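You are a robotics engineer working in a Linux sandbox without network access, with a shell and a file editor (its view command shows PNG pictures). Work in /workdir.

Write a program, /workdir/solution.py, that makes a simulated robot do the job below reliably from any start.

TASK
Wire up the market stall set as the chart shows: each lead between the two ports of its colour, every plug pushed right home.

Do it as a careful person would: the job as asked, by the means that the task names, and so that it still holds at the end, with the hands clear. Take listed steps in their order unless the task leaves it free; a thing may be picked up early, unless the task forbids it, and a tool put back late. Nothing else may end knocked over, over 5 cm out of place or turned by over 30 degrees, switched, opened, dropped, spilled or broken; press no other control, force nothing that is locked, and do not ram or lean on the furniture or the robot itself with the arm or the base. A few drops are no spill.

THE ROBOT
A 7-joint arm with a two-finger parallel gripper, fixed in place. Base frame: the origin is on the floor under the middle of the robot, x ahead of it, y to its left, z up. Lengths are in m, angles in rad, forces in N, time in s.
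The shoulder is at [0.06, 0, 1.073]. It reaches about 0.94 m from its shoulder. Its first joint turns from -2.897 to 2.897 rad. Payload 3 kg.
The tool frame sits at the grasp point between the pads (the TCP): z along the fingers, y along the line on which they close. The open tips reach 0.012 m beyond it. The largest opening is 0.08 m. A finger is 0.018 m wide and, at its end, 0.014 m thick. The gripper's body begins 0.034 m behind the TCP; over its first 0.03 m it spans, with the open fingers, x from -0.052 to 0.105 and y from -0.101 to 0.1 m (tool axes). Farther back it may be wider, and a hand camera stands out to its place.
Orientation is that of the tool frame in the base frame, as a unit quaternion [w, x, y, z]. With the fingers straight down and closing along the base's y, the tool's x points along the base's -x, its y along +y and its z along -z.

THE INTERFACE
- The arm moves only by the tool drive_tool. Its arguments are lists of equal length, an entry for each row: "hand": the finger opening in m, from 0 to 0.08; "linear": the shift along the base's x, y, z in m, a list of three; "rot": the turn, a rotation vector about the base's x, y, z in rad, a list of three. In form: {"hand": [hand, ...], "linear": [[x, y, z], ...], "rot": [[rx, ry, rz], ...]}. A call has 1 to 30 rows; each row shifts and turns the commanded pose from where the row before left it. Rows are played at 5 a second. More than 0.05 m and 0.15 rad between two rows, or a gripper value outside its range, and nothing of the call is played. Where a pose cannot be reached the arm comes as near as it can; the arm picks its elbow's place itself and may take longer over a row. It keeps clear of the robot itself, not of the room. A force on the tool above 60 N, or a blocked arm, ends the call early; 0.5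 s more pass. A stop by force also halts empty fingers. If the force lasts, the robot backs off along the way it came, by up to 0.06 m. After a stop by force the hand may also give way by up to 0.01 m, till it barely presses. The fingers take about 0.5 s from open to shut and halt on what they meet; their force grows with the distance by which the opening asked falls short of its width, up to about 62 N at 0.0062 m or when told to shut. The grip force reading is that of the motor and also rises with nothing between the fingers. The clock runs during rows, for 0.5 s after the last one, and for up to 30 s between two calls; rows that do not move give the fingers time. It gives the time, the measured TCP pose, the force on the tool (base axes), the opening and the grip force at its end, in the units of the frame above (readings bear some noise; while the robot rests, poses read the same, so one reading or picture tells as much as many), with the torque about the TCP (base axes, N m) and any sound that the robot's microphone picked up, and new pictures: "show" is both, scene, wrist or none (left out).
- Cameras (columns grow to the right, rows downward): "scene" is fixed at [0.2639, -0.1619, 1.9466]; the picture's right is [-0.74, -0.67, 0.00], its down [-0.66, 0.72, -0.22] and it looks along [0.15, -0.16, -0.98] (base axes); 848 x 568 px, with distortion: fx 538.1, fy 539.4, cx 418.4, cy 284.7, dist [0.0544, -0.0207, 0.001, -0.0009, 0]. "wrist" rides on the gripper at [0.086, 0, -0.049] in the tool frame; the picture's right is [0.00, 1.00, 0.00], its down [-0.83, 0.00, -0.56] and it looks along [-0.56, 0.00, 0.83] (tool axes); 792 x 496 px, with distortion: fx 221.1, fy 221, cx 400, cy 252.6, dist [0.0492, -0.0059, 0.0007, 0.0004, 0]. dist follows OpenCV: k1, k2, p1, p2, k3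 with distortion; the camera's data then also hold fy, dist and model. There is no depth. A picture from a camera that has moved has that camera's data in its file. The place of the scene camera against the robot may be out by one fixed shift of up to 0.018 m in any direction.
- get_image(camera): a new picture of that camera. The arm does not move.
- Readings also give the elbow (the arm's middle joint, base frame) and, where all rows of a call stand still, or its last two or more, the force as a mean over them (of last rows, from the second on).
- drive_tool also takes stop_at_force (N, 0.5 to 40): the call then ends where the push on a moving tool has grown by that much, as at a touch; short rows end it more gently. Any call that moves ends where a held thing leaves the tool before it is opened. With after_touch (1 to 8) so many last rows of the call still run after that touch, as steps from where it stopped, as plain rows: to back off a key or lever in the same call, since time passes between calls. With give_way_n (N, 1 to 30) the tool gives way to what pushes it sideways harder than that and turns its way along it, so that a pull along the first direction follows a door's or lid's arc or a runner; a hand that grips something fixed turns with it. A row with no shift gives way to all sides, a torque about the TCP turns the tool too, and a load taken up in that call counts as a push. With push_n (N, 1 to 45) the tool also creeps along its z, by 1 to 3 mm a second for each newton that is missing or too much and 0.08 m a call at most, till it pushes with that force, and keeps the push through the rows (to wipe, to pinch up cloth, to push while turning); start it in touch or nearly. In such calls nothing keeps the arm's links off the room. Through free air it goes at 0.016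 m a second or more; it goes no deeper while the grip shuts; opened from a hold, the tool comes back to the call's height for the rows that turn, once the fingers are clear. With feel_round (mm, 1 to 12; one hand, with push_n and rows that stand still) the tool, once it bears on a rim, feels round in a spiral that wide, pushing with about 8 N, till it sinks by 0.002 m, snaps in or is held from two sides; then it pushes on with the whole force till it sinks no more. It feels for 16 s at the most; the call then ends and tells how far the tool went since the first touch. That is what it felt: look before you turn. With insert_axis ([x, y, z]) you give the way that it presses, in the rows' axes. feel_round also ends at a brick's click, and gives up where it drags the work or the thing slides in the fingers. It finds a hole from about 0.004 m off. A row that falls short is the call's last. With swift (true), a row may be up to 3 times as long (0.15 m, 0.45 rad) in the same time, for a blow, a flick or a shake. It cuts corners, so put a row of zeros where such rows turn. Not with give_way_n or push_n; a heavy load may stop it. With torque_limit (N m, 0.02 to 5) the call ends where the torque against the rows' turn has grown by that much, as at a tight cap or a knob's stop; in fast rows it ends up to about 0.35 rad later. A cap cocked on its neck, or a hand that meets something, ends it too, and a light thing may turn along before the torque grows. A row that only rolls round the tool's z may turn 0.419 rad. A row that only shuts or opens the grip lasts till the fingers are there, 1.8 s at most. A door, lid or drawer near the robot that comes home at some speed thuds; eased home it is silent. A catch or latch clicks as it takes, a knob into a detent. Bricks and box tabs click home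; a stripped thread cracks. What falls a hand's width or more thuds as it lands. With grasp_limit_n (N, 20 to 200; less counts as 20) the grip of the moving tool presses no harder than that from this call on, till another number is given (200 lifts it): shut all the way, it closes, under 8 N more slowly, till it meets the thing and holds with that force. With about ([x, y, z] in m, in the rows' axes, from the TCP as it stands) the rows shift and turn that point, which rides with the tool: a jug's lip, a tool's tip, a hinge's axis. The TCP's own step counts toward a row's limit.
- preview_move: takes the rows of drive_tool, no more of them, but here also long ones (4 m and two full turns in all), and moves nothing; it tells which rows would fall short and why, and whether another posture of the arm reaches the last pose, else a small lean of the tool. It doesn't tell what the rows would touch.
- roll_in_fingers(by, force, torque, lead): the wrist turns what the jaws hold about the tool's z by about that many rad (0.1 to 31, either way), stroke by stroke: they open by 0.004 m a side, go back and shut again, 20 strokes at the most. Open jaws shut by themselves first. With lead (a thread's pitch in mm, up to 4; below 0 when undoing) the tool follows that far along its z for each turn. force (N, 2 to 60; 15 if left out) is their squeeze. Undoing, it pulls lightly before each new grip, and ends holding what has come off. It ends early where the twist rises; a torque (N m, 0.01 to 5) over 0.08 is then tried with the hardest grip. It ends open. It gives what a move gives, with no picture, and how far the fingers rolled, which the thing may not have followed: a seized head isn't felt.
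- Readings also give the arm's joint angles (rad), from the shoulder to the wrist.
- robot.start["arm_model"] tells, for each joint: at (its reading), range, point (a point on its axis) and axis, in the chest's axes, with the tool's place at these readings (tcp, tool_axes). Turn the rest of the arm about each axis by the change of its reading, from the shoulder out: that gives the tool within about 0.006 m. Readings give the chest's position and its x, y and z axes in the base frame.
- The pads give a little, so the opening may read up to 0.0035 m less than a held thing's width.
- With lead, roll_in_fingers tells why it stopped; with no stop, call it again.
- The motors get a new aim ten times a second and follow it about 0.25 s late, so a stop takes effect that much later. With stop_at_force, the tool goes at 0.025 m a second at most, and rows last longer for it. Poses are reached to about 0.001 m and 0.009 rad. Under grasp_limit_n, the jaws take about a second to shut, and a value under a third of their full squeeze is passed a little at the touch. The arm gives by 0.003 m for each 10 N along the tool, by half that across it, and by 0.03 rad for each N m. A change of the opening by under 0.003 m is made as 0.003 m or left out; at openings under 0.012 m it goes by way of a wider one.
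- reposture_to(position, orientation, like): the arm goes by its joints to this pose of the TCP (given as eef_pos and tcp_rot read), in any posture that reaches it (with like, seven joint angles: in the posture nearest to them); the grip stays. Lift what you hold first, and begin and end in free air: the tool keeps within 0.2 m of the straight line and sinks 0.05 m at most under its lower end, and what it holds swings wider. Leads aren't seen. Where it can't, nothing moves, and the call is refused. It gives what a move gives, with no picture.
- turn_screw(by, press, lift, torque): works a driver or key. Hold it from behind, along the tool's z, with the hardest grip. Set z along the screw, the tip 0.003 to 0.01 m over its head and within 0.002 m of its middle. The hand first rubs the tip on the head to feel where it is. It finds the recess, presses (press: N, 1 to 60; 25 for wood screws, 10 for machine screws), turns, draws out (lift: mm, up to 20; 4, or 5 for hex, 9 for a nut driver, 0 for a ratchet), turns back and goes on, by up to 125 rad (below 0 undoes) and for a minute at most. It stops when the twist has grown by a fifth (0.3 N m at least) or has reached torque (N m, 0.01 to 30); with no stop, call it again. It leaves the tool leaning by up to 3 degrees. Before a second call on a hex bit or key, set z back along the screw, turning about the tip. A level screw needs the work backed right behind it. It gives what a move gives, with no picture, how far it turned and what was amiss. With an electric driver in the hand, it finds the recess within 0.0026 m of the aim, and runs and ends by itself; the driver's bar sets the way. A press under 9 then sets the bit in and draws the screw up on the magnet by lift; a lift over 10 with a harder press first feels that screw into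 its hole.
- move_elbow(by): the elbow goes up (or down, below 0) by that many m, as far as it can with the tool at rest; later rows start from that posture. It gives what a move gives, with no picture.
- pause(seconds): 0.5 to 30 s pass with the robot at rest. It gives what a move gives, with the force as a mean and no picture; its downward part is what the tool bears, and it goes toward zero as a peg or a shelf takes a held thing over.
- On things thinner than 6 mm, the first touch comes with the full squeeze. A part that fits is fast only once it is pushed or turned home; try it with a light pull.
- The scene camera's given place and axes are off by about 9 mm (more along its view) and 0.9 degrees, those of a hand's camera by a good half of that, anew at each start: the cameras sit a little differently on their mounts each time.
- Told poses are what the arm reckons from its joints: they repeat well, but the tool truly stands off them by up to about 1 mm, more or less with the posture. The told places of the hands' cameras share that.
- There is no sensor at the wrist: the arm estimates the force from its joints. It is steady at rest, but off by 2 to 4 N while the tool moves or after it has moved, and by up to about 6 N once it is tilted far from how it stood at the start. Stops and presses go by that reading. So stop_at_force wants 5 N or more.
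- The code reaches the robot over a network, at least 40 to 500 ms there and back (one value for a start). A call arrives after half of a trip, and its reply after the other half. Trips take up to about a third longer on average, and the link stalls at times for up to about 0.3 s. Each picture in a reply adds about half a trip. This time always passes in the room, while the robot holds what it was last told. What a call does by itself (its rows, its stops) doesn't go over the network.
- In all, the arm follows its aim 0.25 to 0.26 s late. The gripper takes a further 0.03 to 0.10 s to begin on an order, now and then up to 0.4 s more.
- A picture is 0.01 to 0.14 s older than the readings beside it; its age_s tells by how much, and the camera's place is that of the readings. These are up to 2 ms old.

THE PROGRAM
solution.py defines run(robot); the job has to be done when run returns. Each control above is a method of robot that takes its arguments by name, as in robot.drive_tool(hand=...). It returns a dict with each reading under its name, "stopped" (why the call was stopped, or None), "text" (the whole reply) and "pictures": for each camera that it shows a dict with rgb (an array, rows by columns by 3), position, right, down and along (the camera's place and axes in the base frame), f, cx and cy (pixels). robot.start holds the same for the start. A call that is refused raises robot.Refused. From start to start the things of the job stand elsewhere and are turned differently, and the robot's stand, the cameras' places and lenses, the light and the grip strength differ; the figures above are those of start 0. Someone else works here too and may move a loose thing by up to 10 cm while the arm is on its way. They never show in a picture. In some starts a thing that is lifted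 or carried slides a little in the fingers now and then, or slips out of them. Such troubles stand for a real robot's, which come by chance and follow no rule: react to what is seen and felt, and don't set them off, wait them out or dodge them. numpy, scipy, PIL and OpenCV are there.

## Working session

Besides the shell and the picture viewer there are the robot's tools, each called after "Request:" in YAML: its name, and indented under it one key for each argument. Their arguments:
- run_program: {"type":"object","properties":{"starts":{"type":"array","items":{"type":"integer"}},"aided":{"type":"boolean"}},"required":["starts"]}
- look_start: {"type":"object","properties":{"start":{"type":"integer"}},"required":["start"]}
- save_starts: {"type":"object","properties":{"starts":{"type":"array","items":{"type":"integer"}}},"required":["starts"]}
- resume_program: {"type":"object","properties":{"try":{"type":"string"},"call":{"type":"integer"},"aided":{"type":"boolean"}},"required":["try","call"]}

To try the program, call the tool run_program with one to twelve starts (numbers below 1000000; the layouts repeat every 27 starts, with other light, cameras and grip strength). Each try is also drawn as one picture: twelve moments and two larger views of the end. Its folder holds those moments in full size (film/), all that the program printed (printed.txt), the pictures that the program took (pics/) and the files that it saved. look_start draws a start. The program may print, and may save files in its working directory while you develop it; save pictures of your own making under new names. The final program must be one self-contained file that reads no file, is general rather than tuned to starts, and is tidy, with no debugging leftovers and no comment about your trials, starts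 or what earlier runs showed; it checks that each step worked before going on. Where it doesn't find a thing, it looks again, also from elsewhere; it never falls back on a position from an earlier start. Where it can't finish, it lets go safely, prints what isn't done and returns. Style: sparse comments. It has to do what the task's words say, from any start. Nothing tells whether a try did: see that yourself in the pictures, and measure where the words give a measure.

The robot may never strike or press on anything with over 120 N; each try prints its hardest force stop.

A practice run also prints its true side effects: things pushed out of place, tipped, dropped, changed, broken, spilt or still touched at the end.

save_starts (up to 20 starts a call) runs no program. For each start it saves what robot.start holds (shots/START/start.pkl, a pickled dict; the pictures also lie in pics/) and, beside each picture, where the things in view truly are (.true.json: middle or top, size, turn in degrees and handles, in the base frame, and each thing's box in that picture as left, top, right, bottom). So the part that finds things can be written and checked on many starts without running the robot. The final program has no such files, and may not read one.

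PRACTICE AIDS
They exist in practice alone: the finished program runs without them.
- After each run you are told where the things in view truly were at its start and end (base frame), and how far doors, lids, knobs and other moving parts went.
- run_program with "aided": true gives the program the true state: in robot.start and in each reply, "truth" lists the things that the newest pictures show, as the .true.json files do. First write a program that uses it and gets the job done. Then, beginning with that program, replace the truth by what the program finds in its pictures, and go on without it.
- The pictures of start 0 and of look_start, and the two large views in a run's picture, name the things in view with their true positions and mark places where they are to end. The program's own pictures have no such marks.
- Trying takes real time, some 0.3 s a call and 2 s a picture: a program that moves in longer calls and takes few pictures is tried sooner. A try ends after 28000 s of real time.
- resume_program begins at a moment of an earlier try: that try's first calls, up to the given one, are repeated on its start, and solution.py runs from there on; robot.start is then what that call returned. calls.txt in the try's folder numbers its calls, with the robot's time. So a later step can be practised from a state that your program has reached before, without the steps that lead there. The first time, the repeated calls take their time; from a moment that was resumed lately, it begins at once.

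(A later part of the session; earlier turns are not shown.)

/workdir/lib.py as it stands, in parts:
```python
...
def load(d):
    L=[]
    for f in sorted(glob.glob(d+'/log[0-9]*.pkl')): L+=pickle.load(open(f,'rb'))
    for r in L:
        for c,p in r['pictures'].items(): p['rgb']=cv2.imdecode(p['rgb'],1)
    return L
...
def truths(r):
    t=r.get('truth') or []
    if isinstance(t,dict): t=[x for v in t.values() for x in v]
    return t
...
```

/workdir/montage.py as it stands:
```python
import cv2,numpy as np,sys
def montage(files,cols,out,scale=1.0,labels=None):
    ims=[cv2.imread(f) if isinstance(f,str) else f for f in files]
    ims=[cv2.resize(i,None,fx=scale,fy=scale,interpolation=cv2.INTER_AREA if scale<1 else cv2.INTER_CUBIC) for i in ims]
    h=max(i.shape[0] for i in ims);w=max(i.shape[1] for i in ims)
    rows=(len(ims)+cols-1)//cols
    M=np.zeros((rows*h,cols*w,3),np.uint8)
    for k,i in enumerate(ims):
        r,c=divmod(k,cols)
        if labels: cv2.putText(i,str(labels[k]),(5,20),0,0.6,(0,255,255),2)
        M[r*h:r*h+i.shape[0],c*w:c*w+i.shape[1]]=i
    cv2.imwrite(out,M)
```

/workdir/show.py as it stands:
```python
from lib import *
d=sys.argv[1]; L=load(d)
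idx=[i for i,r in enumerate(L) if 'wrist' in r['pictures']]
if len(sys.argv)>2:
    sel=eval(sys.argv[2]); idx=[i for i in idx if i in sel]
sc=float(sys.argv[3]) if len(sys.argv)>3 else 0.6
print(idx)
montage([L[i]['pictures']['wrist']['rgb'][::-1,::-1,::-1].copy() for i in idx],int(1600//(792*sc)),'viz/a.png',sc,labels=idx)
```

```bash
cd /workdir; python sum.py 021_start0; python sum.py 021_start2; cat runs/021_start*/printed.txt
```

```text
#18 y0.>7 (-51,-173|35,0)  2.0:2 2.5:4 4.7:4 6.6:5 8.1:7 11.2:7 13.0:10*
#36 y0 !REACH@36 !REACH@37 !REACH@38 !REACH@39.>5 (-101,-103|34,6)  noprev !REACH@43 UNW 1.7:-0 3.6:0 5.4:0 7.4:4 9.8:3 12.3:5* 12.3:8
#61 g0.>6 (-60,40|33,1) c4/trace DRAW77 SHIFTc [-167.   41.] touch
#72 g1.>6 (-127,41|3,2)  1.4:2 2.4:4 3.7:6 4.7:9 7.6:9* 8.7:9
#89 g0.>4 (-107,109|41,2)  0.4:3 1.2:4 2.8:6 3.8:10 6.2:7 8.0:10*
#106 b0 !REACH@106 !REACH@107 !REACH@108 !REACH@109.>2 !REACH@111 !REACH@112 !REACH@113 UNW (-64,272|-29,1)  0.7:3 2.1:3 3.3:7 4.2:11 5.7:11 8.2:10*
#131 b0.>3 (-107,195|-12,2)  nosight 1.2:-2 2.7:4 3.1:4 4.1:9 6.8:11 9.1:10*
#149 o0.>1 (-87,334|15,2)  nosight 1.8:-1 2.4:2 3.8:3 5.9:2 7.2:5 8.4:10 8.8:14 12.3:13*
#169 o0.>0 (-108,410|9,2)  1.3:0 2.8:2 4.2:2 6.6:4 7.5:5 10.4:7 12.7:9* 12.7:12
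#188 r0.>9 push battery 0.014 -0.45 -0.105 4.858052 L L
#194 r1.>9 (-218,-98|8,4)  DRAW41 1.8:3 2.4:4 4.0:6 5.1:11 7.3:12 10.1:12*
#212 r0.>8 (-146,-115|79,-2)  DRAW36 nosight 0.9:0 1.6:5 2.0:8 4.4:7 5.8:11 8.1:10 9.6:14*
#232 i0 Sr0.9(m0.77 0.98) Sr0.1 Sy-0.0 Sg-0.0 Sy0.3 Sg0.1 Sb0.3 Sb-0.2 So-0.0 So-0.2 END oobbgygyrr 437.2 239
#18 r0.>9 push battery 0.03 -0.45 -0.105 10.410112 !STOP128@21 L L
#24 r1.>9 (-95,-285|25,1)  nosight !STOP82@31 FAIL SHIFTb [ -88. -360.] touch L L
#38 r2.>9 (-76,-360|2,1)  nosight !STOP78@45 FAIL SHIFTb [ -88. -385.] L L
#52 r3.>8 (-124,-196|46,2)  DRAW49 1.2:3 2.0:4 3.2:6 4.2:11 7.0:10*
#69 r0.>9 (-70,-387|-9,2)  1.8:2 2.9:4 3.9:5 5.6:9 6.5:15 8.9:15 10.5:19*
#87 g0.>4 (-97,78|14,2)  1.2:0 2.2:4 3.0:6 3.9:10 5.4:11 8.1:10*
#104 g0.>6 (-75,-5|8,2)  1.1:1 1.9:4 3.2:7 4.4:12 7.7:9* 8.5:12
#121 b0.>2 (-154,272|24,3)  0.5:3 1.5:7 2.4:10 3.6:12 3.9:16 7.0:15*
#138 b0.>3 (-89,179|-5,1)  0.7:4 1.7:5 2.2:8 3.1:10 5.0:11 7.6:15*
#155 o0.>0 (-103,437|-14,2)  nosight 1.6:2 3.3:2 5.6:3 6.6:8 7.4:11 10.9:10* 11.8:11
#174 o0.>1 push drawer 0.006 0.0 -0.052000000000000 So-0.1
#180 o1.>1 (-122,350|2,2)  1.6:-0 2.6:4 4.0:4 5.5:6 6.8:10 8.5:15 10.5:13 12.7:16*
#199 y0.>7 (-55,-155|0,2)  1.7:2 3.3:3 5.0:4 7.2:8 8.1:11 10.5:12 12.4:13*
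#217 y0.>5 (-56,-70|8,2) D23/D23 DRAW90 SHIFTc [-214.    4.]
#227 y1.>5 (-94,-116|1,2)  DRAW52 1.3:-0 2.6:1 3.7:4 6.7:2 8.3:7 9.0:11 13.3:6* 13.5:9
#247 i0 So0.1 So-0.2 Sb-0.0 Sb0.4 Sg0.7 Sy0.0 Sg0.4 Sy-0.0 Sr1.5 Sr1.1 Sr-0.4(m0.72 0.98) END oobbgygyrr 469.6 256
```

```bash
cd /workdir && grep -A26 '^push battery' runs/021_start2/dbg.txt | cut -c1-330; grep -E '^   #(3[4-9]|4[0-4]|10[5-9]|11[0-4]) ' runs/021_start0/dbg.txt | cut -c1-420
```

```text
push battery 0.03 -0.45 -0.105 10.410112846605127
   #19 t=53.2 [ 0.7073 -0.4065  0.8115] err [-0.1 -0.4 -0.2] F [ 0.9  0.2 -0.4] w 0.0 23.5   
   #20 t=59.1 [ 0.7485 -0.4612  0.8101] err [-6.9 -1.9 -1.6] F [-19.9   2.6   0.2] w 0.0 23.1   
   #21 t=60.1 [ 0.7492 -0.4611  0.8138] err [23.3 -7.5  2.1] F [-0.9  1.6  0.6] w 0.0 23.1  stopped in row 2: the force on the tool passed its limit at 128 N (the readings are from after the stop); the commanded pose is now the measured one {'stops so far': '1, the hardest at 128 N', 'stopped in row 2': 'the force on the tool pa
   #22 t=63.4 [ 0.718  -0.3726  0.8471] err [0.3 0.2 0.4] F [1.2  1.   0.52] w 0.0802 0.0 P  {'stops so far': '1, the hardest at 128 N'}
loose red 1 [  58.5 -367.8   41.1] -2.244633957758891
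   #23 t=65.9 [ 0.6637 -0.3199  0.8493] err [ 0.  -0.1  1.4] F [ 0.82  0.48 -0.47] w 0.0802 0.0 P  {'stops so far': '1, the hardest at 128 N'}
loose red 2 [  60.6 -367.    40.2] -1.856267548574439
== red 1 t=66
   #24 t=68.5 [ 0.6042 -0.2144  0.8627] err [0.3 0.2 0.9] F [-0.11 -0.64 -0.25] w 0.0304 0.1 P  {'stops so far': '1, the hardest at 128 N'}
  plugs y[-56. -69.] 1 m1.00 y[ -55. -155.] 1 m1.00 r[ -94. -285.] 25 m1.00 r[-131. -207.] 25 m0.97
  port 9
   #25 t=71.6 [ 0.6205 -0.2614  0.824 ] err [0.3 0.1 1.2] F [ 0.93 -0.25  0.74] w 0.0403 0.0 P  {'stops so far': '1, the hardest at 128 N'}
  plug [ -94.6 -285.2    0.4] [24.7  1.1 -0.8] 0.99
  grips D4 trace 20
   preview every row is in reach
   #26 t=73.7 [ 0.6214 -0.2614  0.7843] err [ 0.6 -0.3  1.1] F [-0.4  0.4  0.4] w 0.0194 0.1   {'stops so far': '1, the hardest at 128 N'}
   #27 t=75.3 [ 0.6211 -0.2612  0.7636] err [ 0.9 -0.4  1. ] F [0.8 0.3 0.8] w 0.0194 0.0   {'stops so far': '1, the hardest at 128 N'}
   #28 t=77.0 [ 0.6206 -0.2607  0.7634] err [0.4 0.1 0.8] F [1.91 0.11 1.63] w 0.011 32.9   {'stops so far': '1, the hardest at 128 N'}
   #29 t=80.0 [ 0.7231 -0.3082  0.8346] err [0.6 0.4 1.1] F [ 0.47 -0.58 -0.69] w 0.011 33.4 P  {'stops so far': '1, the hardest at 128 N'}
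  sight [] []
   #30 t=82.7 [ 0.6914 -0.2572  0.8323] err [-7.8  0.7 -1.2] F [-22.63   5.94   1.4 ] w 0.011 32.9 P  {'stops so far': '1, the hardest at 128 N'}
  sight [[-0.09, -0.08]] [[-2.0, 0.8, 0.3]]
  held [-0.04  0.02  1.02] [-0.4  0.2] 0.78
   #31 t=85.4 [ 0.7105 -0.2893  0.8215] err [-22.8  65.   25.8] F [-0.8  1.6  1.4] w 0.011 33.1  stopped in row 9: the force on the tool passed its limit at 82 N (the readings are from after the stop); the commanded pose is now the measured one {'stops so far': '2, the hardest at 128 N', 'stopped in row 9': 'the force on the too
  FAIL
  SHIFTb [ -88. -360.]
   #34 t=75.6 [ 0.3734 -0.4697  0.7935] err [0.1 0.  0.1] F [-1.03  0.78  1.06] w 0.0229 0.0   
   #35 t=76.8 [ 0.3659 -0.4617  0.841 ] err [-0.5  0.1  0.5] F [-0.8 -1.2  1.6] w 0.0229 0.1   
   #36 t=80.1 [ 0.3599 -0.3846  0.8539] err [  1.2 -18.5  -4.8] F [0.  0.  1.3] w 0.0299 0.1 P  {'out of reach, approached as far as the arm can': 'row 5 (row 5: joint 5, 6 at its end (1 is at the shoulder); short by 0.019 m and 0.105 rad)'}
   #37 t=81.0 [ 0.3587 -0.3837  0.8626] err [ -1.2   0.9 -31.3] F [-0.9 -0.6  1.1] w 0.0299 0.0   {'out of reach, approached as far as the arm can': 'row 1 (row 1: joint 5, 6 at its end (1 is at the shoulder); short by 0.011 m and 0.017 rad)'}
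   #38 t=81.9 [ 0.3562 -0.381   0.8723] err [  29.1  -34.  -191.4] F [-0.8  0.   0.8] w 0.0299 0.1   {'out of reach, approached as far as the arm can': 'row 1 (row 1: joint 5, 6 at its end (1 is at the shoulder); short by 0.024 m and 0.017 rad)'}
   #39 t=82.9 [ 0.3562 -0.3796  0.8709] err [ -2.5 -13.5  12.2] F [ 0.3 -0.3  1.4] w 0.0299 0.0 P  {'out of reach, approached as far as the arm can': 'row 2 (row 2: joint 5, 6 at its end (1 is at the shoulder); short by 0.018 m and 0.122 rad)'}
   #40 P image
   #41 t=86.4 [ 0.3887 -0.3437  0.8213] err [-0.3  0.2  0. ] F [-1.51  0.69  1.78] w 0.0398 0.1 P  
   #42 t=87.9 [ 0.389  -0.3431  0.8619] err [0.  0.8 0.6] F [-2.3  2.   0.4] w 0.0398 0.0   
   #43 t=89.1 [ 0.3818 -0.3363  0.9148] err [  18.   -21.3 -148.9] F [-1.8  1.   2.1] w 0.0398 0.1   {'out of reach, approached as far as the arm can': 'row 2 (row 2: joint 5, 6 at its end (1 is at the shoulder); short by 0.015 m and 0.017 rad)'}
   #44 unwound [-0.918, -0.323, 0.108, 2.438, 0.04, 1.025, -0.028]
   #105 t=199.0 [ 0.5802 -0.2739  0.8418] err [-0.3  0.1 -0.3] F [-1.5  0.7  2.3] w 0.0247 0.1   
   #106 t=201.2 [ 0.6114 -0.2108  0.8484] err [-44.9 -85.6 -10.3] F [-1.6  0.1  0.7] w 0.0299 0.0 P  {'out of reach, approached as far as the arm can': 'row 4 (row 4: joint 5, 6 at its end (1 is at the shoulder); short by 0.03 m and 0.087 rad)'}
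   #107 t=202.1 [ 0.6097 -0.2107  0.8565] err [ -1.7   0.1 -31.9] F [-1.3  0.1  2.5] w 0.0299 0.1   {'out of reach, approached as far as the arm can': 'row 1 (row 1: joint 5, 6 at its end (1 is at the shoulder); short by 0.011 m and 0.0 rad)'}
   #108 t=203.0 [ 0.6025 -0.2031  0.8795] err [  46.4  -55.7 -184.2] F [ 1.  -1.4  1.5] w 0.0299 0.1   {'out of reach, approached as far as the arm can': 'row 1 (row 1: joint 5, 6 at its end (1 is at the shoulder); short by 0.013 m and 0.017 rad)'}
   #109 t=204.1 [ 0.6034 -0.2005  0.8777] err [-52.9 -75.3  19. ] F [-1.9 -0.8  2. ] w 0.0299 0.1 P  {'out of reach, approached as far as the arm can': 'row 2 (row 2: joint 5, 6 at its end (1 is at the shoulder); short by 0.03 m and 0.105 rad)'}
   #110 P image
   #111 t=206.1 [ 0.6192 -0.1864  0.8662] err [-86.8 -71.7  47.3] F [-2.6 -0.1  1.2] w 0.0398 0.1 P  {'out of reach, approached as far as the arm can': 'row 2 (row 2: joint 5, 6 at its end (1 is at the shoulder); short by 0.013 m and 0.052 rad)'}
   #112 t=207.0 [ 0.6173 -0.1862  0.8748] err [ -1.9   0.2 -31.4] F [-0.8  0.3  1.8] w 0.0398 0.0   {'out of reach, approached as far as the arm can': 'row 1 (row 1: joint 5, 6 at its end (1 is at the shoulder); short by 0.011 m and 0.0 rad)'}
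   #113 t=207.8 [ 0.6112 -0.1807  0.8945] err [  38.6  -47.7 -169.2] F [-1.5 -0.1  1.6] w 0.0398 0.1   {'out of reach, approached as far as the arm can': 'row 1 (row 1: joint 5, 6 at its end (1 is at the shoulder); short by 0.012 m and 0.017 rad)'}
   #114 unwound [-0.077, 0.168, -0.023, 1.873, 0.003, 1.108, -0.002]
```

```bash
cd /workdir && python show.py runs/021_start2 "[22,23,29,30]" 0.8
```

```text
[22, 23, 29, 30]
```

View /workdir/viz/a.png

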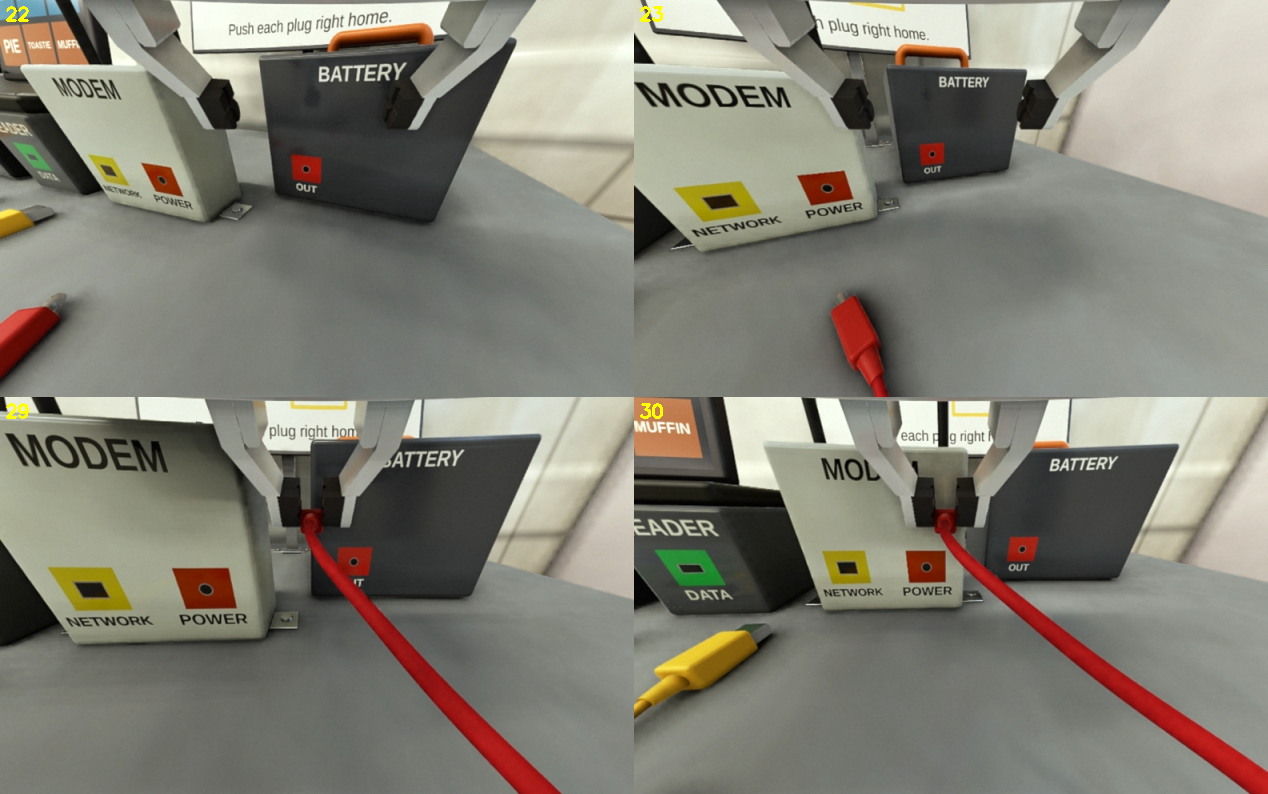

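```bash
cd /workdir && cat > t27.py <<'E'
from lib import *
d=sys.argv[1]; L=[]
for f in sorted(glob.glob('runs/'+d+'/log[0-9]*.pkl')): L+=pickle.load(open(f,'rb'))
for i in eval(sys.argv[2]):
    r=L[i]; print(i,np.round(r['joint angles'],2),np.round(r['elbow'],2),np.round(r['eef_pos'],3),np.round(r['wrist_force']),r.get('heard',''))
if len(sys.argv)>3: print(L[int(sys.argv[3])]['text'][:900]); print(L[0]['arm_model'])
E
python t27.py 021_start2 "range(17,24)" 21; python t27.py 021_start0 "list(range(0,38,3))+[35,36,37]+list(range(45,109,5))"
```

```text
17 [ 0.07  0.32 -0.62  2.2   0.34  0.66 -0.68] [ 0.23 -0.04  1.35] [ 0.538 -0.292  0.907] [ 1. -0.  0.] 
18 [ 0.17  0.47 -0.54  2.11  0.44  0.61 -0.57] [ 0.27 -0.01  1.32] [ 0.605 -0.214  0.862] [ 1. -0. -1.] 
19 [-0.6   0.92  0.17  1.55  1.18 -0.03 -1.36] [ 0.32 -0.16  1.2 ] [ 0.707 -0.406  0.812] [ 1.  0. -0.] 
20 [-0.56  1.07 -0.    1.25  0.96  0.28 -1.24] [ 0.33 -0.17  1.15] [ 0.748 -0.461  0.81 ] [-20.   3.   0.] 
21 [-0.57  1.07  0.01  1.25  0.97  0.28 -1.25] [ 0.33 -0.17  1.15] [ 0.749 -0.461  0.814] [-1.  2.  1.] 
22 [-0.46  0.8  -0.09  1.55  0.72  0.55 -1.29] [ 0.31 -0.13  1.23] [ 0.718 -0.373  0.847] [1. 1. 0.] 
23 [-0.14  0.65 -0.29  1.94  0.82  0.18 -0.67] [ 0.31 -0.06  1.28] [ 0.664 -0.32   0.849] [ 1.  0. -1.] 
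time: 60.1
eef_pos: [0.7492, -0.4611, 0.8138]
tcp_rot: [0.341, 0.087, 0.935, -0.033]
wrist_force: [-0.9, 1.6, 0.6]
wrist_torque: [-0.13, 0.05, 0.09]
gripper_width: 0.0
grip_force: 23.1
joint angles: [-0.571, 1.066, 0.01, 1.25, 0.969, 0.281, -1.251]
elbow: [0.327, -0.1699, 1.154]
joints allow a turn about the tool's z of: [3.316, -3.491]
chest position: [-0.0002, 0.0002, 1.0729]
chest axes: [[1.0, 0.0001, 0.0001], [-0.0001, 1.0, -0.0001], [-0.0001, 0.0001, 1.0]]
stops so far: 1, the hardest at 128 N
stopped in row 2: the force on the tool passed its limit at 128 N (the readings are from after the stop); the commanded pose is now the measured one
{'at': [-0.15481, -0.53198, -0.0356, 2.43316, -0.01902, 1.24023, -0.17959], 'range': [[-2.86234, 2.86234], [-1.72788, 1.72788], [-2.86234, 2.86234], [0.10472, 3.03687], [-2.86234, 2.86234], [-0.57596, 3.12414], [-3.64774, 2.07694]], 'point': [[0.06, 0.0, 0.0], [0.06, 0.0, 0.0], [-0.0984, 0.0247, 0.2723], [-0.0286, 0.0109, 0.3142], [0.3548, -0.0603, 0.2675], [0.3548, -0.0603, 0.2675], [0.4414, -0.0759, 0.1605]], 'axis': [[0.0, 0.0, 1.0], [0.1542, 0.988, 0.0], [-0.5012, 0.0782, 0.8618], [0.1844, 0.9827, 0.0181], [0.9307, -0.1687, -0.3247], [0.1784, 0.984, 0.0001], [-0.0001, 0.0001, -1.0]], 'slides': [False, False, False, False, False, False, False], 'tcp': [0.4414, -0.0759, 0.0605], 'tool_axes': [[-1.0, -0.0002, 0.0001], [-0.0002, 1.0, 0.0001], [-0.0001, 0.0001, -1.0]]}
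0 [ 0.16 -0.55  0.04  2.41  0.02  1.28  0.19] [-0.03 -0.01  1.38] [0.436 0.079 1.148] [0. 0. 0.] 
3 [ 0.26  0.36 -0.21  2.04 -0.48  0.56  1.31] [0.25 0.03 1.34] [0.698 0.018 0.933] [-2. -1.  1.] 
6 [ 0.04  0.39 -0.86  2.52  0.95  0.18 -0.36] [ 0.23 -0.06  1.34] [ 0.323 -0.413  0.852] [-2. -1.  3.] 
9 [ 0.13  0.16 -0.72  2.55  0.62  0.26 -0.75] [ 0.18 -0.04  1.38] [ 0.447 -0.305  0.887] [-2.  1.  2.] 
12 [ 0.84  0.76 -0.97  1.95  0.55  0.72  0.92] [0.28 0.14 1.27] [ 0.688 -0.067  0.887] [-1.  1. -0.] 
15 [ 0.81  0.57 -0.86  1.98  0.55  0.8   0.51] [0.26 0.11 1.31] [0.673 0.    0.904] [-2.  1.  2.] 
18 [ 1.48 -0.3  -2.4   2.43 -0.44  0.47  0.3 ] [ 0.1  -0.16  1.36] [ 0.382 -0.378  0.858] [-3. -1.  2.] 
21 [ 1.39 -0.77 -2.61  2.38 -0.71 -0.21 -0.44] [ 0.05 -0.28  1.25] [ 0.368 -0.428  0.761] [0. 0. 1.] 
24 [ 1.73 -0.61 -2.69  2.46  0.26 -0.44 -0.52] [ 0.13 -0.23  1.29] [ 0.359 -0.454  0.793] [-0. -1.  2.] 
27 [ 1.73 -0.62 -2.68  2.43  0.3  -0.42 -0.56] [ 0.14 -0.24  1.29] [ 0.366 -0.462  0.793] [-0.  4.  2.] 
30 [ 1.74 -0.62 -2.69  2.41  0.31 -0.41 -0.56] [ 0.14 -0.24  1.29] [ 0.37  -0.466  0.793] [-4.  6.  2.] 
33 [ 1.76 -0.63 -2.7   2.4   0.32 -0.4  -0.57] [ 0.14 -0.24  1.28] [ 0.373 -0.47   0.793] [-1.  2.  2.] 
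36 [ 1.98 -0.53 -2.81  1.92  2.85 -0.57 -2.94] [ 0.18 -0.2   1.31] [ 0.36  -0.385  0.854] [0. 0. 1.] 
35 [ 1.71 -0.47 -2.65  2.48  0.35 -0.32 -0.55] [ 0.13 -0.2   1.32] [ 0.366 -0.462  0.841] [-1. -1.  2.] 
36 [ 1.98 -0.53 -2.81  1.92  2.85 -0.57 -2.94] [ 0.18 -0.2   1.31] [ 0.36  -0.385  0.854] [0. 0. 1.] 
37 [ 1.96 -0.51 -2.79  1.94  2.85 -0.57 -2.94] [ 0.17 -0.19  1.31] [ 0.359 -0.384  0.863] [-1. -1.  1.] 
45 [-0.75  0.42 -0.    2.38  2.1   0.29 -2.55] [ 0.21 -0.14  1.33] [ 0.39  -0.343  0.78 ] [-2. -1.  1.] 
50 [-0.03  0.69 -0.4   1.97  2.53 -0.06 -1.98] [ 0.32 -0.04  1.27] [ 0.532 -0.31   0.794] [-2.  0.  0.] 
55 [-0.1   0.7  -0.34  1.92  2.48 -0.1  -1.96] [ 0.32 -0.05  1.26] [ 0.541 -0.32   0.793] [-4.  2. -3.] 
60 [-0.15  0.56 -0.26  1.98  2.41 -0.18 -1.95] [ 0.29 -0.06  1.3 ] [ 0.535 -0.313  0.841] [-2. -1.  1.] 
65 [ 0.23  0.7  -0.68  2.25  1.04  0.49 -1.02] [0.32 0.01 1.27] [ 0.498 -0.273  0.761] [-0. -2.  2.] 
70 [ 0.48  0.65 -0.75  2.42  1.18  0.43 -0.43] [0.3  0.06 1.29] [ 0.467 -0.203  0.758] [-2. -1.  2.] 
75 [ 0.65  0.87 -0.83  2.31  2.46  0.26 -1.51] [0.32 0.12 1.24] [ 0.484 -0.224  0.759] [-1. -0.  2.] 
80 [ 0.26  0.84 -0.88  2.21  2.14  0.38 -1.49] [0.34 0.01 1.24] [ 0.448 -0.395  0.794] [-3.  2.  1.] 
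85 [ 0.25  0.85 -0.88  2.18  2.11  0.37 -1.46] [0.34 0.   1.24] [ 0.452 -0.401  0.795] [-9.  7.  2.] 
90 [ 0.4   0.51 -0.66  2.33  1.54  0.3  -1.48] [0.28 0.04 1.32] [ 0.544 -0.202  0.818] [-2.  1.  1.] 
95 [ 0.14  0.74 -0.42  1.97  2.12 -0.1  -1.4 ] [0.33 0.   1.25] [ 0.577 -0.27   0.794] [0. 0. 1.] 
100 [ 0.04  0.74 -0.33  1.93  2.04 -0.14 -1.38] [ 0.33 -0.02  1.25] [ 0.584 -0.279  0.795] [-8.  7.  2.] 
105 [-0.16  0.6  -0.1   1.98  1.96 -0.28 -1.4 ] [ 0.3  -0.05  1.29] [ 0.58  -0.274  0.842] [-2.  1.  2.] 
```

```bash
cd /workdir && sed -n 17,24p runs/021_start2/calls.txt | cut -c1-260; cat > t28.py <<'E'
from lib import *
L=[]
for f in sorted(glob.glob('runs/'+sys.argv[1]+'/log[0-9]*.pkl')): L+=pickle.load(open(f,'rb'))
for i in eval(sys.argv[2]):
    r=L[i]; print(i,r['eef_pos'],r['tcp_rot'],r['wrist_force'],r['wrist_torque'],[{k:v for k,v in x.items() if k in('centre','yaw','tilt')} for x in truths(r) if sys.argv[3] in x['name']])
E
python t28.py 021_start2 "range(17,24)" battery; python t28.py 021_start0 "range(188,194)" battery; cat exp5.py | head -30
```

```text
17 47.0 s drive_tool
18 49.5 s drive_tool
19 53.2 s drive_tool
20 59.1 s drive_tool
21 60.1 s drive_tool
22 63.4 s drive_tool
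23 65.9 s drive_tool
24 68.5 s drive_tool
17 [0.5385, -0.2921, 0.9066] [0.024, 0.051, 0.998, -0.001] [1.4, -0.1, 0.1] [-0.1, 0.15, 0.01] [{'centre': [0.856, -0.394, 0.83], 'yaw': -111.0, 'tilt': 0}]
18 [0.6047, -0.2139, 0.8618] [0.024, 0.051, 0.998, -0.001] [1.0, -0.4, -0.8] [-0.06, 0.01, -0.17] [{'centre': [0.856, -0.394, 0.83], 'yaw': -111.0, 'tilt': 0}]
19 [0.7073, -0.4065, 0.8115] [0.337, 0.172, 0.924, -0.064] [0.9, 0.2, -0.4] [-0.11, 0.02, 0.08] [{'centre': [0.856, -0.394, 0.83], 'yaw': -111.0, 'tilt': 0}]
20 [0.7485, -0.4612, 0.8101] [0.337, 0.089, 0.937, -0.034] [-19.9, 2.6, 0.2] [-0.06, 0.06, 0.27] [{'centre': [0.871, -0.407, 0.83], 'yaw': -98.0, 'tilt': 0}]
21 [0.7492, -0.4611, 0.8138] [0.341, 0.087, 0.935, -0.033] [-0.9, 1.6, 0.6] [-0.13, 0.05, 0.09] [{'centre': [0.872, -0.408, 0.83], 'yaw': -97.0, 'tilt': 0}]
22 [0.718, -0.3726, 0.8471] [0.224, -0.098, 0.969, 0.019] [1.4, 0.8, 0.5] [-0.12, -0.05, -0.01] [{'centre': [0.873, -0.407, 0.83], 'yaw': -98.0, 'tilt': 0}]
23 [0.6637, -0.3199, 0.8493] [0.22, 0.214, 0.951, -0.048] [1.3, 0.3, -0.8] [-0.15, 0.09, -0.06] [{'centre': [0.873, -0.407, 0.83], 'yaw': -98.0, 'tilt': 0}]
188 [0.3031, -0.2998, 0.8594] [0.027, 0.415, 0.91, -0.013] [-0.3, 0.8, 0.0] [-0.23, 0.0, 0.06] []
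189 [0.2108, -0.6563, 0.8094] [0.295, 0.468, 0.815, -0.172] [-1.1, 0.7, 2.7] [0.14, 0.03, 0.01] [{'centre': [0.335, -0.74, 0.827], 'yaw': -150.0, 'tilt': 0}]
190 [0.2153, -0.696, 0.8085] [0.301, 0.434, 0.835, -0.155] [-11.4, 11.7, 0.9] [0.14, -0.14, 0.13] [{'centre': [0.337, -0.749, 0.827], 'yaw': -144.0, 'tilt': 0}]
191 [0.2033, -0.6749, 0.8099] [0.304, 0.432, 0.835, -0.157] [-1.7, -1.2, 1.2] [0.13, 0.09, 0.05] [{'centre': [0.337, -0.749, 0.827], 'yaw': -144.0, 'tilt': 0}]
192 [0.2522, -0.6106, 0.8448] [0.213, 0.27, 0.937, -0.062] [-1.7, -0.5, 0.6] [-0.04, -0.06, 0.1] [{'centre': [0.337, -0.749, 0.827], 'yaw': -144.0, 'tilt': 0}]
193 [0.2492, -0.5336, 0.8441] [0.18, 0.565, 0.795, -0.128] [-2.0, -0.9, 0.2] [0.05, -0.16, 0.14] [{'centre': [0.337, -0.749, 0.827], 'yaw': -144.0, 'tilt': 0}]
def run(robot):
    arm,stall=resumed(robot); f=Fitter(arm,stall)
    try:
        tilt=SHORT_HOLD.tilt
        for k,roll in ((9,0.6),(8,-0.5),(9,0.35)):
            port=stall.ports[k]
            place,axes=home_pose(port,SHORT_HOLD)
            tip=(port.at(0.010,0.0005,0.0006)-place)@axes
            class S(Socket):
                def pose(self,depth,yaw=0.0,pitch=0.0):
                    axes=tool_axes(self.mouth.yaw+yaw,self.tilt-pitch,roll)
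                    return self.mouth.at(*(self.trim+[depth,0,0]))-axes@self.held_tip,axes
            arm.go(place-0.05*port.axes[:,0],axes,step=0.015)
            s=S(f,port,port.place,tip,tilt)
            p,a=s.pose(-0.03)
            dbg('roll',roll,'lowest',(p+HAND@a.T)[:,2].min()-stall.level)
            arm.go(p,a,swing=0.07,stop_at_force=15)
            dbg(arm.reply['joint angles'])
            if s.enter(False): dbg('home',s.push_home())
            arm.look(arm.place)
            if roll!=0.35: s.leave()
        f.let_go(); arm.look()
    finally: dbg_end(arm)
```

```bash
cd /workdir && cat > solution.py <<'E'
import numpy as np
def run(robot):
    y=np.radians(-8.0); a=np.array([np.cos(y),np.sin(y),0])
    def go(d,n,hand=0.0,**o):
        r=robot.drive_tool(hand=[hand]*n,linear=[(d/n*a).tolist()]*n,rot=[[0,0,0]]*n,**o)
        print(d,n,r['eef_pos'],r['wrist_force'],r['wrist_torque'],r['gripper_width'],(r['stopped'] or '')[:70],r.get('heard',''))
    go(-0.03,4)
    go(-0.01,2)
    for i in range(4):
        go(0.019,7,stop_at_force=40); go(-0.017,2)
E
```

```text
(no output)
```

Request:
resume_program:
  try: "021_start2"
  call: 20

```text
start 2: the program ran to its end; ended at 74 s after 10 calls; force stops 0; side effects: none; picture: runs/022_start2/film.png
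truly, at the start (base frame, m): orange lead middle [0.576, 0.464, 0.749]; orange plug middle [0.703, 0.462, 0.754], turned -111.0 degrees; orange plug middle [0.673, 0.381, 0.754], turned -111.0 degrees; blue lead middle [0.534, 0.227, 0.749]; blue plug middle [0.634, 0.304, 0.751], turned -72.0 degrees; blue plug middle [0.66, 0.222, 0.751], turned -72.0 degrees; green lead middle [0.557, 0.046, 0.749]; green plug middle [0.669, 0.105, 0.751], turned -82.0 degrees; green plug middle [0.68, 0.02, 0.751], turned -82.0 degrees; yellow lead middle [0.572, -0.078, 0.749]; yellow plug middle [0.695, -0.046, 0.754], turned -95.0 degrees; yellow plug middle [0.687, -0.132, 0.754], turned -95.0 degrees; red lead middle [0.507, -0.255, 0.749]; red plug middle [0.605, -0.175, 0.752], turned -71.0 degrees; red plug middle [0.633, -0.257, 0.752], turned -71.0 degrees
truly, at the end (base frame, m): orange lead middle [0.576, 0.464, 0.749]; orange plug middle [0.703, 0.462, 0.754], turned -111.0 degrees; orange plug middle [0.673, 0.381, 0.754], turned -111.0 degrees; blue lead middle [0.534, 0.227, 0.749]; blue plug middle [0.634, 0.304, 0.751], turned -72.0 degrees; blue plug middle [0.66, 0.222, 0.751], turned -72.0 degrees; green lead middle [0.557, 0.046, 0.749]; green plug middle [0.669, 0.105, 0.751], turned -82.0 degrees; green plug middle [0.68, 0.02, 0.751], turned -82.0 degrees; yellow lead middle [0.572, -0.078, 0.749]; yellow plug middle [0.695, -0.046, 0.754], turned -95.0 degrees; yellow plug middle [0.687, -0.132, 0.754], turned -95.0 degrees; red lead middle [0.507, -0.255, 0.749]; red plug middle [0.605, -0.175, 0.752], turned -71.0 degrees; red plug middle [0.633, -0.257, 0.752], turned -71.0 degrees; battery pack middle [0.872, -0.408, 0.83], turned -97.0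 degrees
-0.03 4 [0.7258, -0.4552, 0.8119] [0.6, -0.8, 0.3] [0.16, -0.08, 0.08] 0.0  
-0.01 2 [0.7161, -0.4538, 0.8125] [0.9, 0.6, 0.2] [-0.07, 0.06, 0.01] 0.0  
0.019 7 [0.7346, -0.4563, 0.8116] [0.3, -0.2, -0.3] [-0.01, -0.02, 0.05] 0.0  
-0.017 2 [0.7174, -0.4545, 0.8113] [0.1, 1.2, -0.7] [-0.18, -0.07, -0.02] 0.0  
0.019 7 [0.737, -0.4571, 0.8121] [0.4, -0.3, 0.6] [-0.01, 0.07, 0.02] 0.0  
-0.017 2 [0.7195, -0.4548, 0.8117] [0.6, 0.2, -0.8] [-0.05, -0.1, 0.06] 0.0  
0.019 7 [0.739, -0.4574, 0.8115] [0.2, 0.5, -1.6] [-0.08, -0.14, 0.02] 0.0  
-0.017 2 [0.7224, -0.4547, 0.8124] [0.2, -0.4, 0.0] [0.03, 0.07, 0.06] 0.0  
0.019 7 [0.741, -0.4578, 0.8121] [-0.3, -0.5, 1.0] [-0.01, -0.04, 0.09] 0.0  
-0.017 2 [0.7246, -0.4556, 0.8121] [1.3, 0.8, -0.4] [-0.06, 0.05, -0.07] 0.0
```

```bash
cd /workdir && cat runs/022_start2/printed.txt; ls runs/022_start2/film
```

```text
-0.03 4 [0.7258, -0.4552, 0.8119] [0.6, -0.8, 0.3] [0.16, -0.08, 0.08] 0.0  
-0.01 2 [0.7161, -0.4538, 0.8125] [0.9, 0.6, 0.2] [-0.07, 0.06, 0.01] 0.0  
0.019 7 [0.7346, -0.4563, 0.8116] [0.3, -0.2, -0.3] [-0.01, -0.02, 0.05] 0.0  
-0.017 2 [0.7174, -0.4545, 0.8113] [0.1, 1.2, -0.7] [-0.18, -0.07, -0.02] 0.0  
0.019 7 [0.737, -0.4571, 0.8121] [0.4, -0.3, 0.6] [-0.01, 0.07, 0.02] 0.0  
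-0.017 2 [0.7195, -0.4548, 0.8117] [0.6, 0.2, -0.8] [-0.05, -0.1, 0.06] 0.0  
0.019 7 [0.739, -0.4574, 0.8115] [0.2, 0.5, -1.6] [-0.08, -0.14, 0.02] 0.0  
-0.017 2 [0.7224, -0.4547, 0.8124] [0.2, -0.4, 0.0] [0.03, 0.07, 0.06] 0.0  
0.019 7 [0.741, -0.4578, 0.8121] [-0.3, -0.5, 1.0] [-0.01, -0.04, 0.09] 0.0  
-0.017 2 [0.7246, -0.4556, 0.8121] [1.3, 0.8, -0.4] [-0.06, 0.05, -0.07] 0.0  
00_0s.png
01_5s.png
02_12s.png
03_24s.png
04_29s.png
05_34s.png
06_39s.png
07_47s.png
08_53s.png
09_65s.png
10_70s.png
11_74s.png
```

```bash
cd /workdir && grep -h -o 'passed its limit at [0-9]* N (the readings are from after the stop); the commanded pose is now the measured one {' runs/*/dbg.txt | awk '{print $5}' | sort -n | tr '\n' ' '; cat > solution.py <<'E'
import numpy as np
def run(robot):
    y=np.radians(-8.0); a=np.array([np.cos(y),np.sin(y),0]); l=np.array([-a[1],a[0],0])
    p0=np.array(robot.start['eef_pos']); aim=[p0+[0.0069,0.0019,0.0016]]
    def go(ps,hand=0.0,**o):
        rows=np.diff([aim[0]]+ps,axis=0).round(4); n=len(rows)
        r=robot.drive_tool(hand=[hand]*n,linear=rows.tolist(),rot=[[0,0,0]]*n,**o)
        aim[0]=np.array(r['eef_pos']) if r['stopped'] else aim[0]+rows.sum(0)
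        print('%.0f'%(np.array(r['wrist_force'])@a),(r['stopped'] or '')[55:66],end=' ')
    for left,hand in ((0,0.0),(0.003,0.0),(0.025,0.0),(0.04,0.004)):
        print('\n',left,hand)
        b=p0+left*l
        go([aim[0]-0.008*a,aim[0]-0.016*a,b-0.01*a,b-0.01*a,b-0.005*a],hand)
        for i in range(6):
            go([b+d*0.001*a+(0.001*np.sin(k))*l for k,d in enumerate([-2,1,3,3.5,-3]*5+[-2,1,3,3.5])],hand)
E
```

```text
60 60 60 60 60 60 60 60 60 67 68 73 76 78 78 79 81 81 82 82 86 88 91 123 128 141 
```

Request:
resume_program:
  try: "021_start2"
  call: 20

```text
start 2: the program ran to its end; ended at 219 s after 28 calls; force stops 1, the hardest at 60 N; side effects: stall battery is still touched; picture: runs/023_start2/film.png
truly, at the start (base frame, m): orange lead middle [0.576, 0.464, 0.749]; orange plug middle [0.703, 0.462, 0.754], turned -111.0 degrees; orange plug middle [0.673, 0.381, 0.754], turned -111.0 degrees; blue lead middle [0.534, 0.227, 0.749]; blue plug middle [0.634, 0.304, 0.751], turned -72.0 degrees; blue plug middle [0.66, 0.222, 0.751], turned -72.0 degrees; green lead middle [0.557, 0.046, 0.749]; green plug middle [0.669, 0.105, 0.751], turned -82.0 degrees; green plug middle [0.68, 0.02, 0.751], turned -82.0 degrees; yellow lead middle [0.572, -0.078, 0.749]; yellow plug middle [0.695, -0.046, 0.754], turned -95.0 degrees; yellow plug middle [0.687, -0.132, 0.754], turned -95.0 degrees; red lead middle [0.507, -0.255, 0.749]; red plug middle [0.605, -0.175, 0.752], turned -71.0 degrees; red plug middle [0.633, -0.257, 0.752], turned -71.0 degrees
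truly, at the end (base frame, m): orange lead middle [0.576, 0.464, 0.749]; orange plug middle [0.703, 0.462, 0.754], turned -111.0 degrees; orange plug middle [0.673, 0.381, 0.754], turned -111.0 degrees; blue lead middle [0.534, 0.227, 0.749]; blue plug middle [0.634, 0.304, 0.751], turned -72.0 degrees; blue plug middle [0.66, 0.222, 0.751], turned -72.0 degrees; green lead middle [0.557, 0.046, 0.749]; green plug middle [0.669, 0.105, 0.751], turned -82.0 degrees; green plug middle [0.68, 0.02, 0.751], turned -82.0 degrees; yellow lead middle [0.572, -0.078, 0.749]; yellow plug middle [0.695, -0.046, 0.754], turned -95.0 degrees; yellow plug middle [0.687, -0.132, 0.754], turned -95.0 degrees; red lead middle [0.507, -0.255, 0.749]; red plug middle [0.605, -0.175, 0.752], turned -71.0 degrees; red plug middle [0.633, -0.257, 0.752], turned -71.0 degrees; battery pack middle [0.874, -0.409, 0.83], turned -96.0 degrees

 0 0.0
0  -9  -8  -6  -6  -6  -6  
 0.003 0.0
1  -5  -4  -4  -2  -2  -3  
 0.025 0.0
1  -0 it at 60 N  -2  -2  0  -2  -3  
 0.04 0.004
1  -2  -2  -5  -3  -4  -2
```

```bash
cd /workdir && cat > solution.py <<'E'
import numpy as np
def run(robot):
    y=np.radians(-7.0); a=np.array([np.cos(y),np.sin(y),0]); l=np.array([-a[1],a[0],0])
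    p0=np.array(robot.start['eef_pos']); aim=[p0+[0.0069,0.0019,0.0016]]
    def go(ps,hand=0.0,**o):
        rows=np.diff([aim[0]]+ps,axis=0).round(4); n=len(rows)
        r=robot.drive_tool(hand=[hand]*n,linear=rows.tolist(),rot=[[0,0,0]]*n,**o)
        aim[0]=np.array(r['eef_pos']) if r['stopped'] else aim[0]+rows.sum(0)
        f=np.array(r['wrist_force'])@a
        print('%.0f'%f,r['stopped'][11:18]+r['stopped'][58:66] if r['stopped'] else '',r.get('heard',''),sep='',end=' ')
        return None if r['stopped'] else f
    off=0.001
    for left,hand in ((0.03,0.0),(0.03,0.014),(0.05,0.0),(0.05,0.014)):
        print('\n',left,hand)
        b=p0+left*l+off*a
        go([aim[0]-0.008*a,aim[0]-0.016*a,b-0.01*a,b-0.01*a,b-0.007*a,b-0.005*a,b-0.003*a],hand)
        for i in range(20):
            b=p0+left*l+off*a
            f=go([b+d*0.001*a+(0.001*np.sin(k+i))*l for k,d in enumerate([0,-2,1,2,3]*6)],hand)
            if f is not None: off+=(f+7)*0.00015
E
```

```text
(no output)
```

Request:
resume_program:
  try: "021_start2"
  call: 20

```text
start 2: the program ran to its end; ended at 583 s after 84 calls; force stops 3, the hardest at 60 N; side effects: stall battery is still touched; picture: runs/024_start2/film.png
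truly, at the start (base frame, m): orange lead middle [0.576, 0.464, 0.749]; orange plug middle [0.703, 0.462, 0.754], turned -111.0 degrees; orange plug middle [0.673, 0.381, 0.754], turned -111.0 degrees; blue lead middle [0.534, 0.227, 0.749]; blue plug middle [0.634, 0.304, 0.751], turned -72.0 degrees; blue plug middle [0.66, 0.222, 0.751], turned -72.0 degrees; green lead middle [0.557, 0.046, 0.749]; green plug middle [0.669, 0.105, 0.751], turned -82.0 degrees; green plug middle [0.68, 0.02, 0.751], turned -82.0 degrees; yellow lead middle [0.572, -0.078, 0.749]; yellow plug middle [0.695, -0.046, 0.754], turned -95.0 degrees; yellow plug middle [0.687, -0.132, 0.754], turned -95.0 degrees; red lead middle [0.507, -0.255, 0.749]; red plug middle [0.605, -0.175, 0.752], turned -71.0 degrees; red plug middle [0.633, -0.257, 0.752], turned -71.0 degrees
truly, at the end (base frame, m): orange lead middle [0.576, 0.464, 0.749]; orange plug middle [0.703, 0.462, 0.754], turned -111.0 degrees; orange plug middle [0.673, 0.381, 0.754], turned -111.0 degrees; blue lead middle [0.534, 0.227, 0.749]; blue plug middle [0.634, 0.304, 0.751], turned -72.0 degrees; blue plug middle [0.66, 0.222, 0.751], turned -72.0 degrees; green lead middle [0.557, 0.046, 0.749]; green plug middle [0.669, 0.105, 0.751], turned -82.0 degrees; green plug middle [0.68, 0.02, 0.751], turned -82.0 degrees; yellow lead middle [0.572, -0.078, 0.749]; yellow plug middle [0.695, -0.046, 0.754], turned -95.0 degrees; yellow plug middle [0.687, -0.132, 0.754], turned -95.0 degrees; red lead middle [0.507, -0.255, 0.749]; red plug middle [0.605, -0.175, 0.752], turned -71.0 degrees; red plug middle [0.633, -0.257, 0.752], turned -71.0 degrees; battery pack middle [0.88, -0.411, 0.83], turned -96.0 degrees

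 0.03 0.0
0 -10 -11 -6 -3 -5 -7 -7 0row 15:at 60 N  -3 -5 -8 -7 -8 -6 -5 -5 -8 -6 -5 -9 
 0.03 0.014
-0 -7 -5 0row 5: t 60 N ( -7 -6 -7 -6 -7 -2 -7 -5 -8 -6 -6 -7 -4 -7 -6 -7 -7 
 0.05 0.0
1 -7 -8 -6 -3 -6 -9 -7 -5 -6 -3 -5 -9 -8 -7 -4 -6 -5 -7 -6 -9 
 0.05 0.014
-0 -9 -8 -6 -4 -5 -5 -10 -6 -5 -3 1row 5: t 60 N ( -8 -8 -10 -7 -4 -5 -5 -10 -6
```

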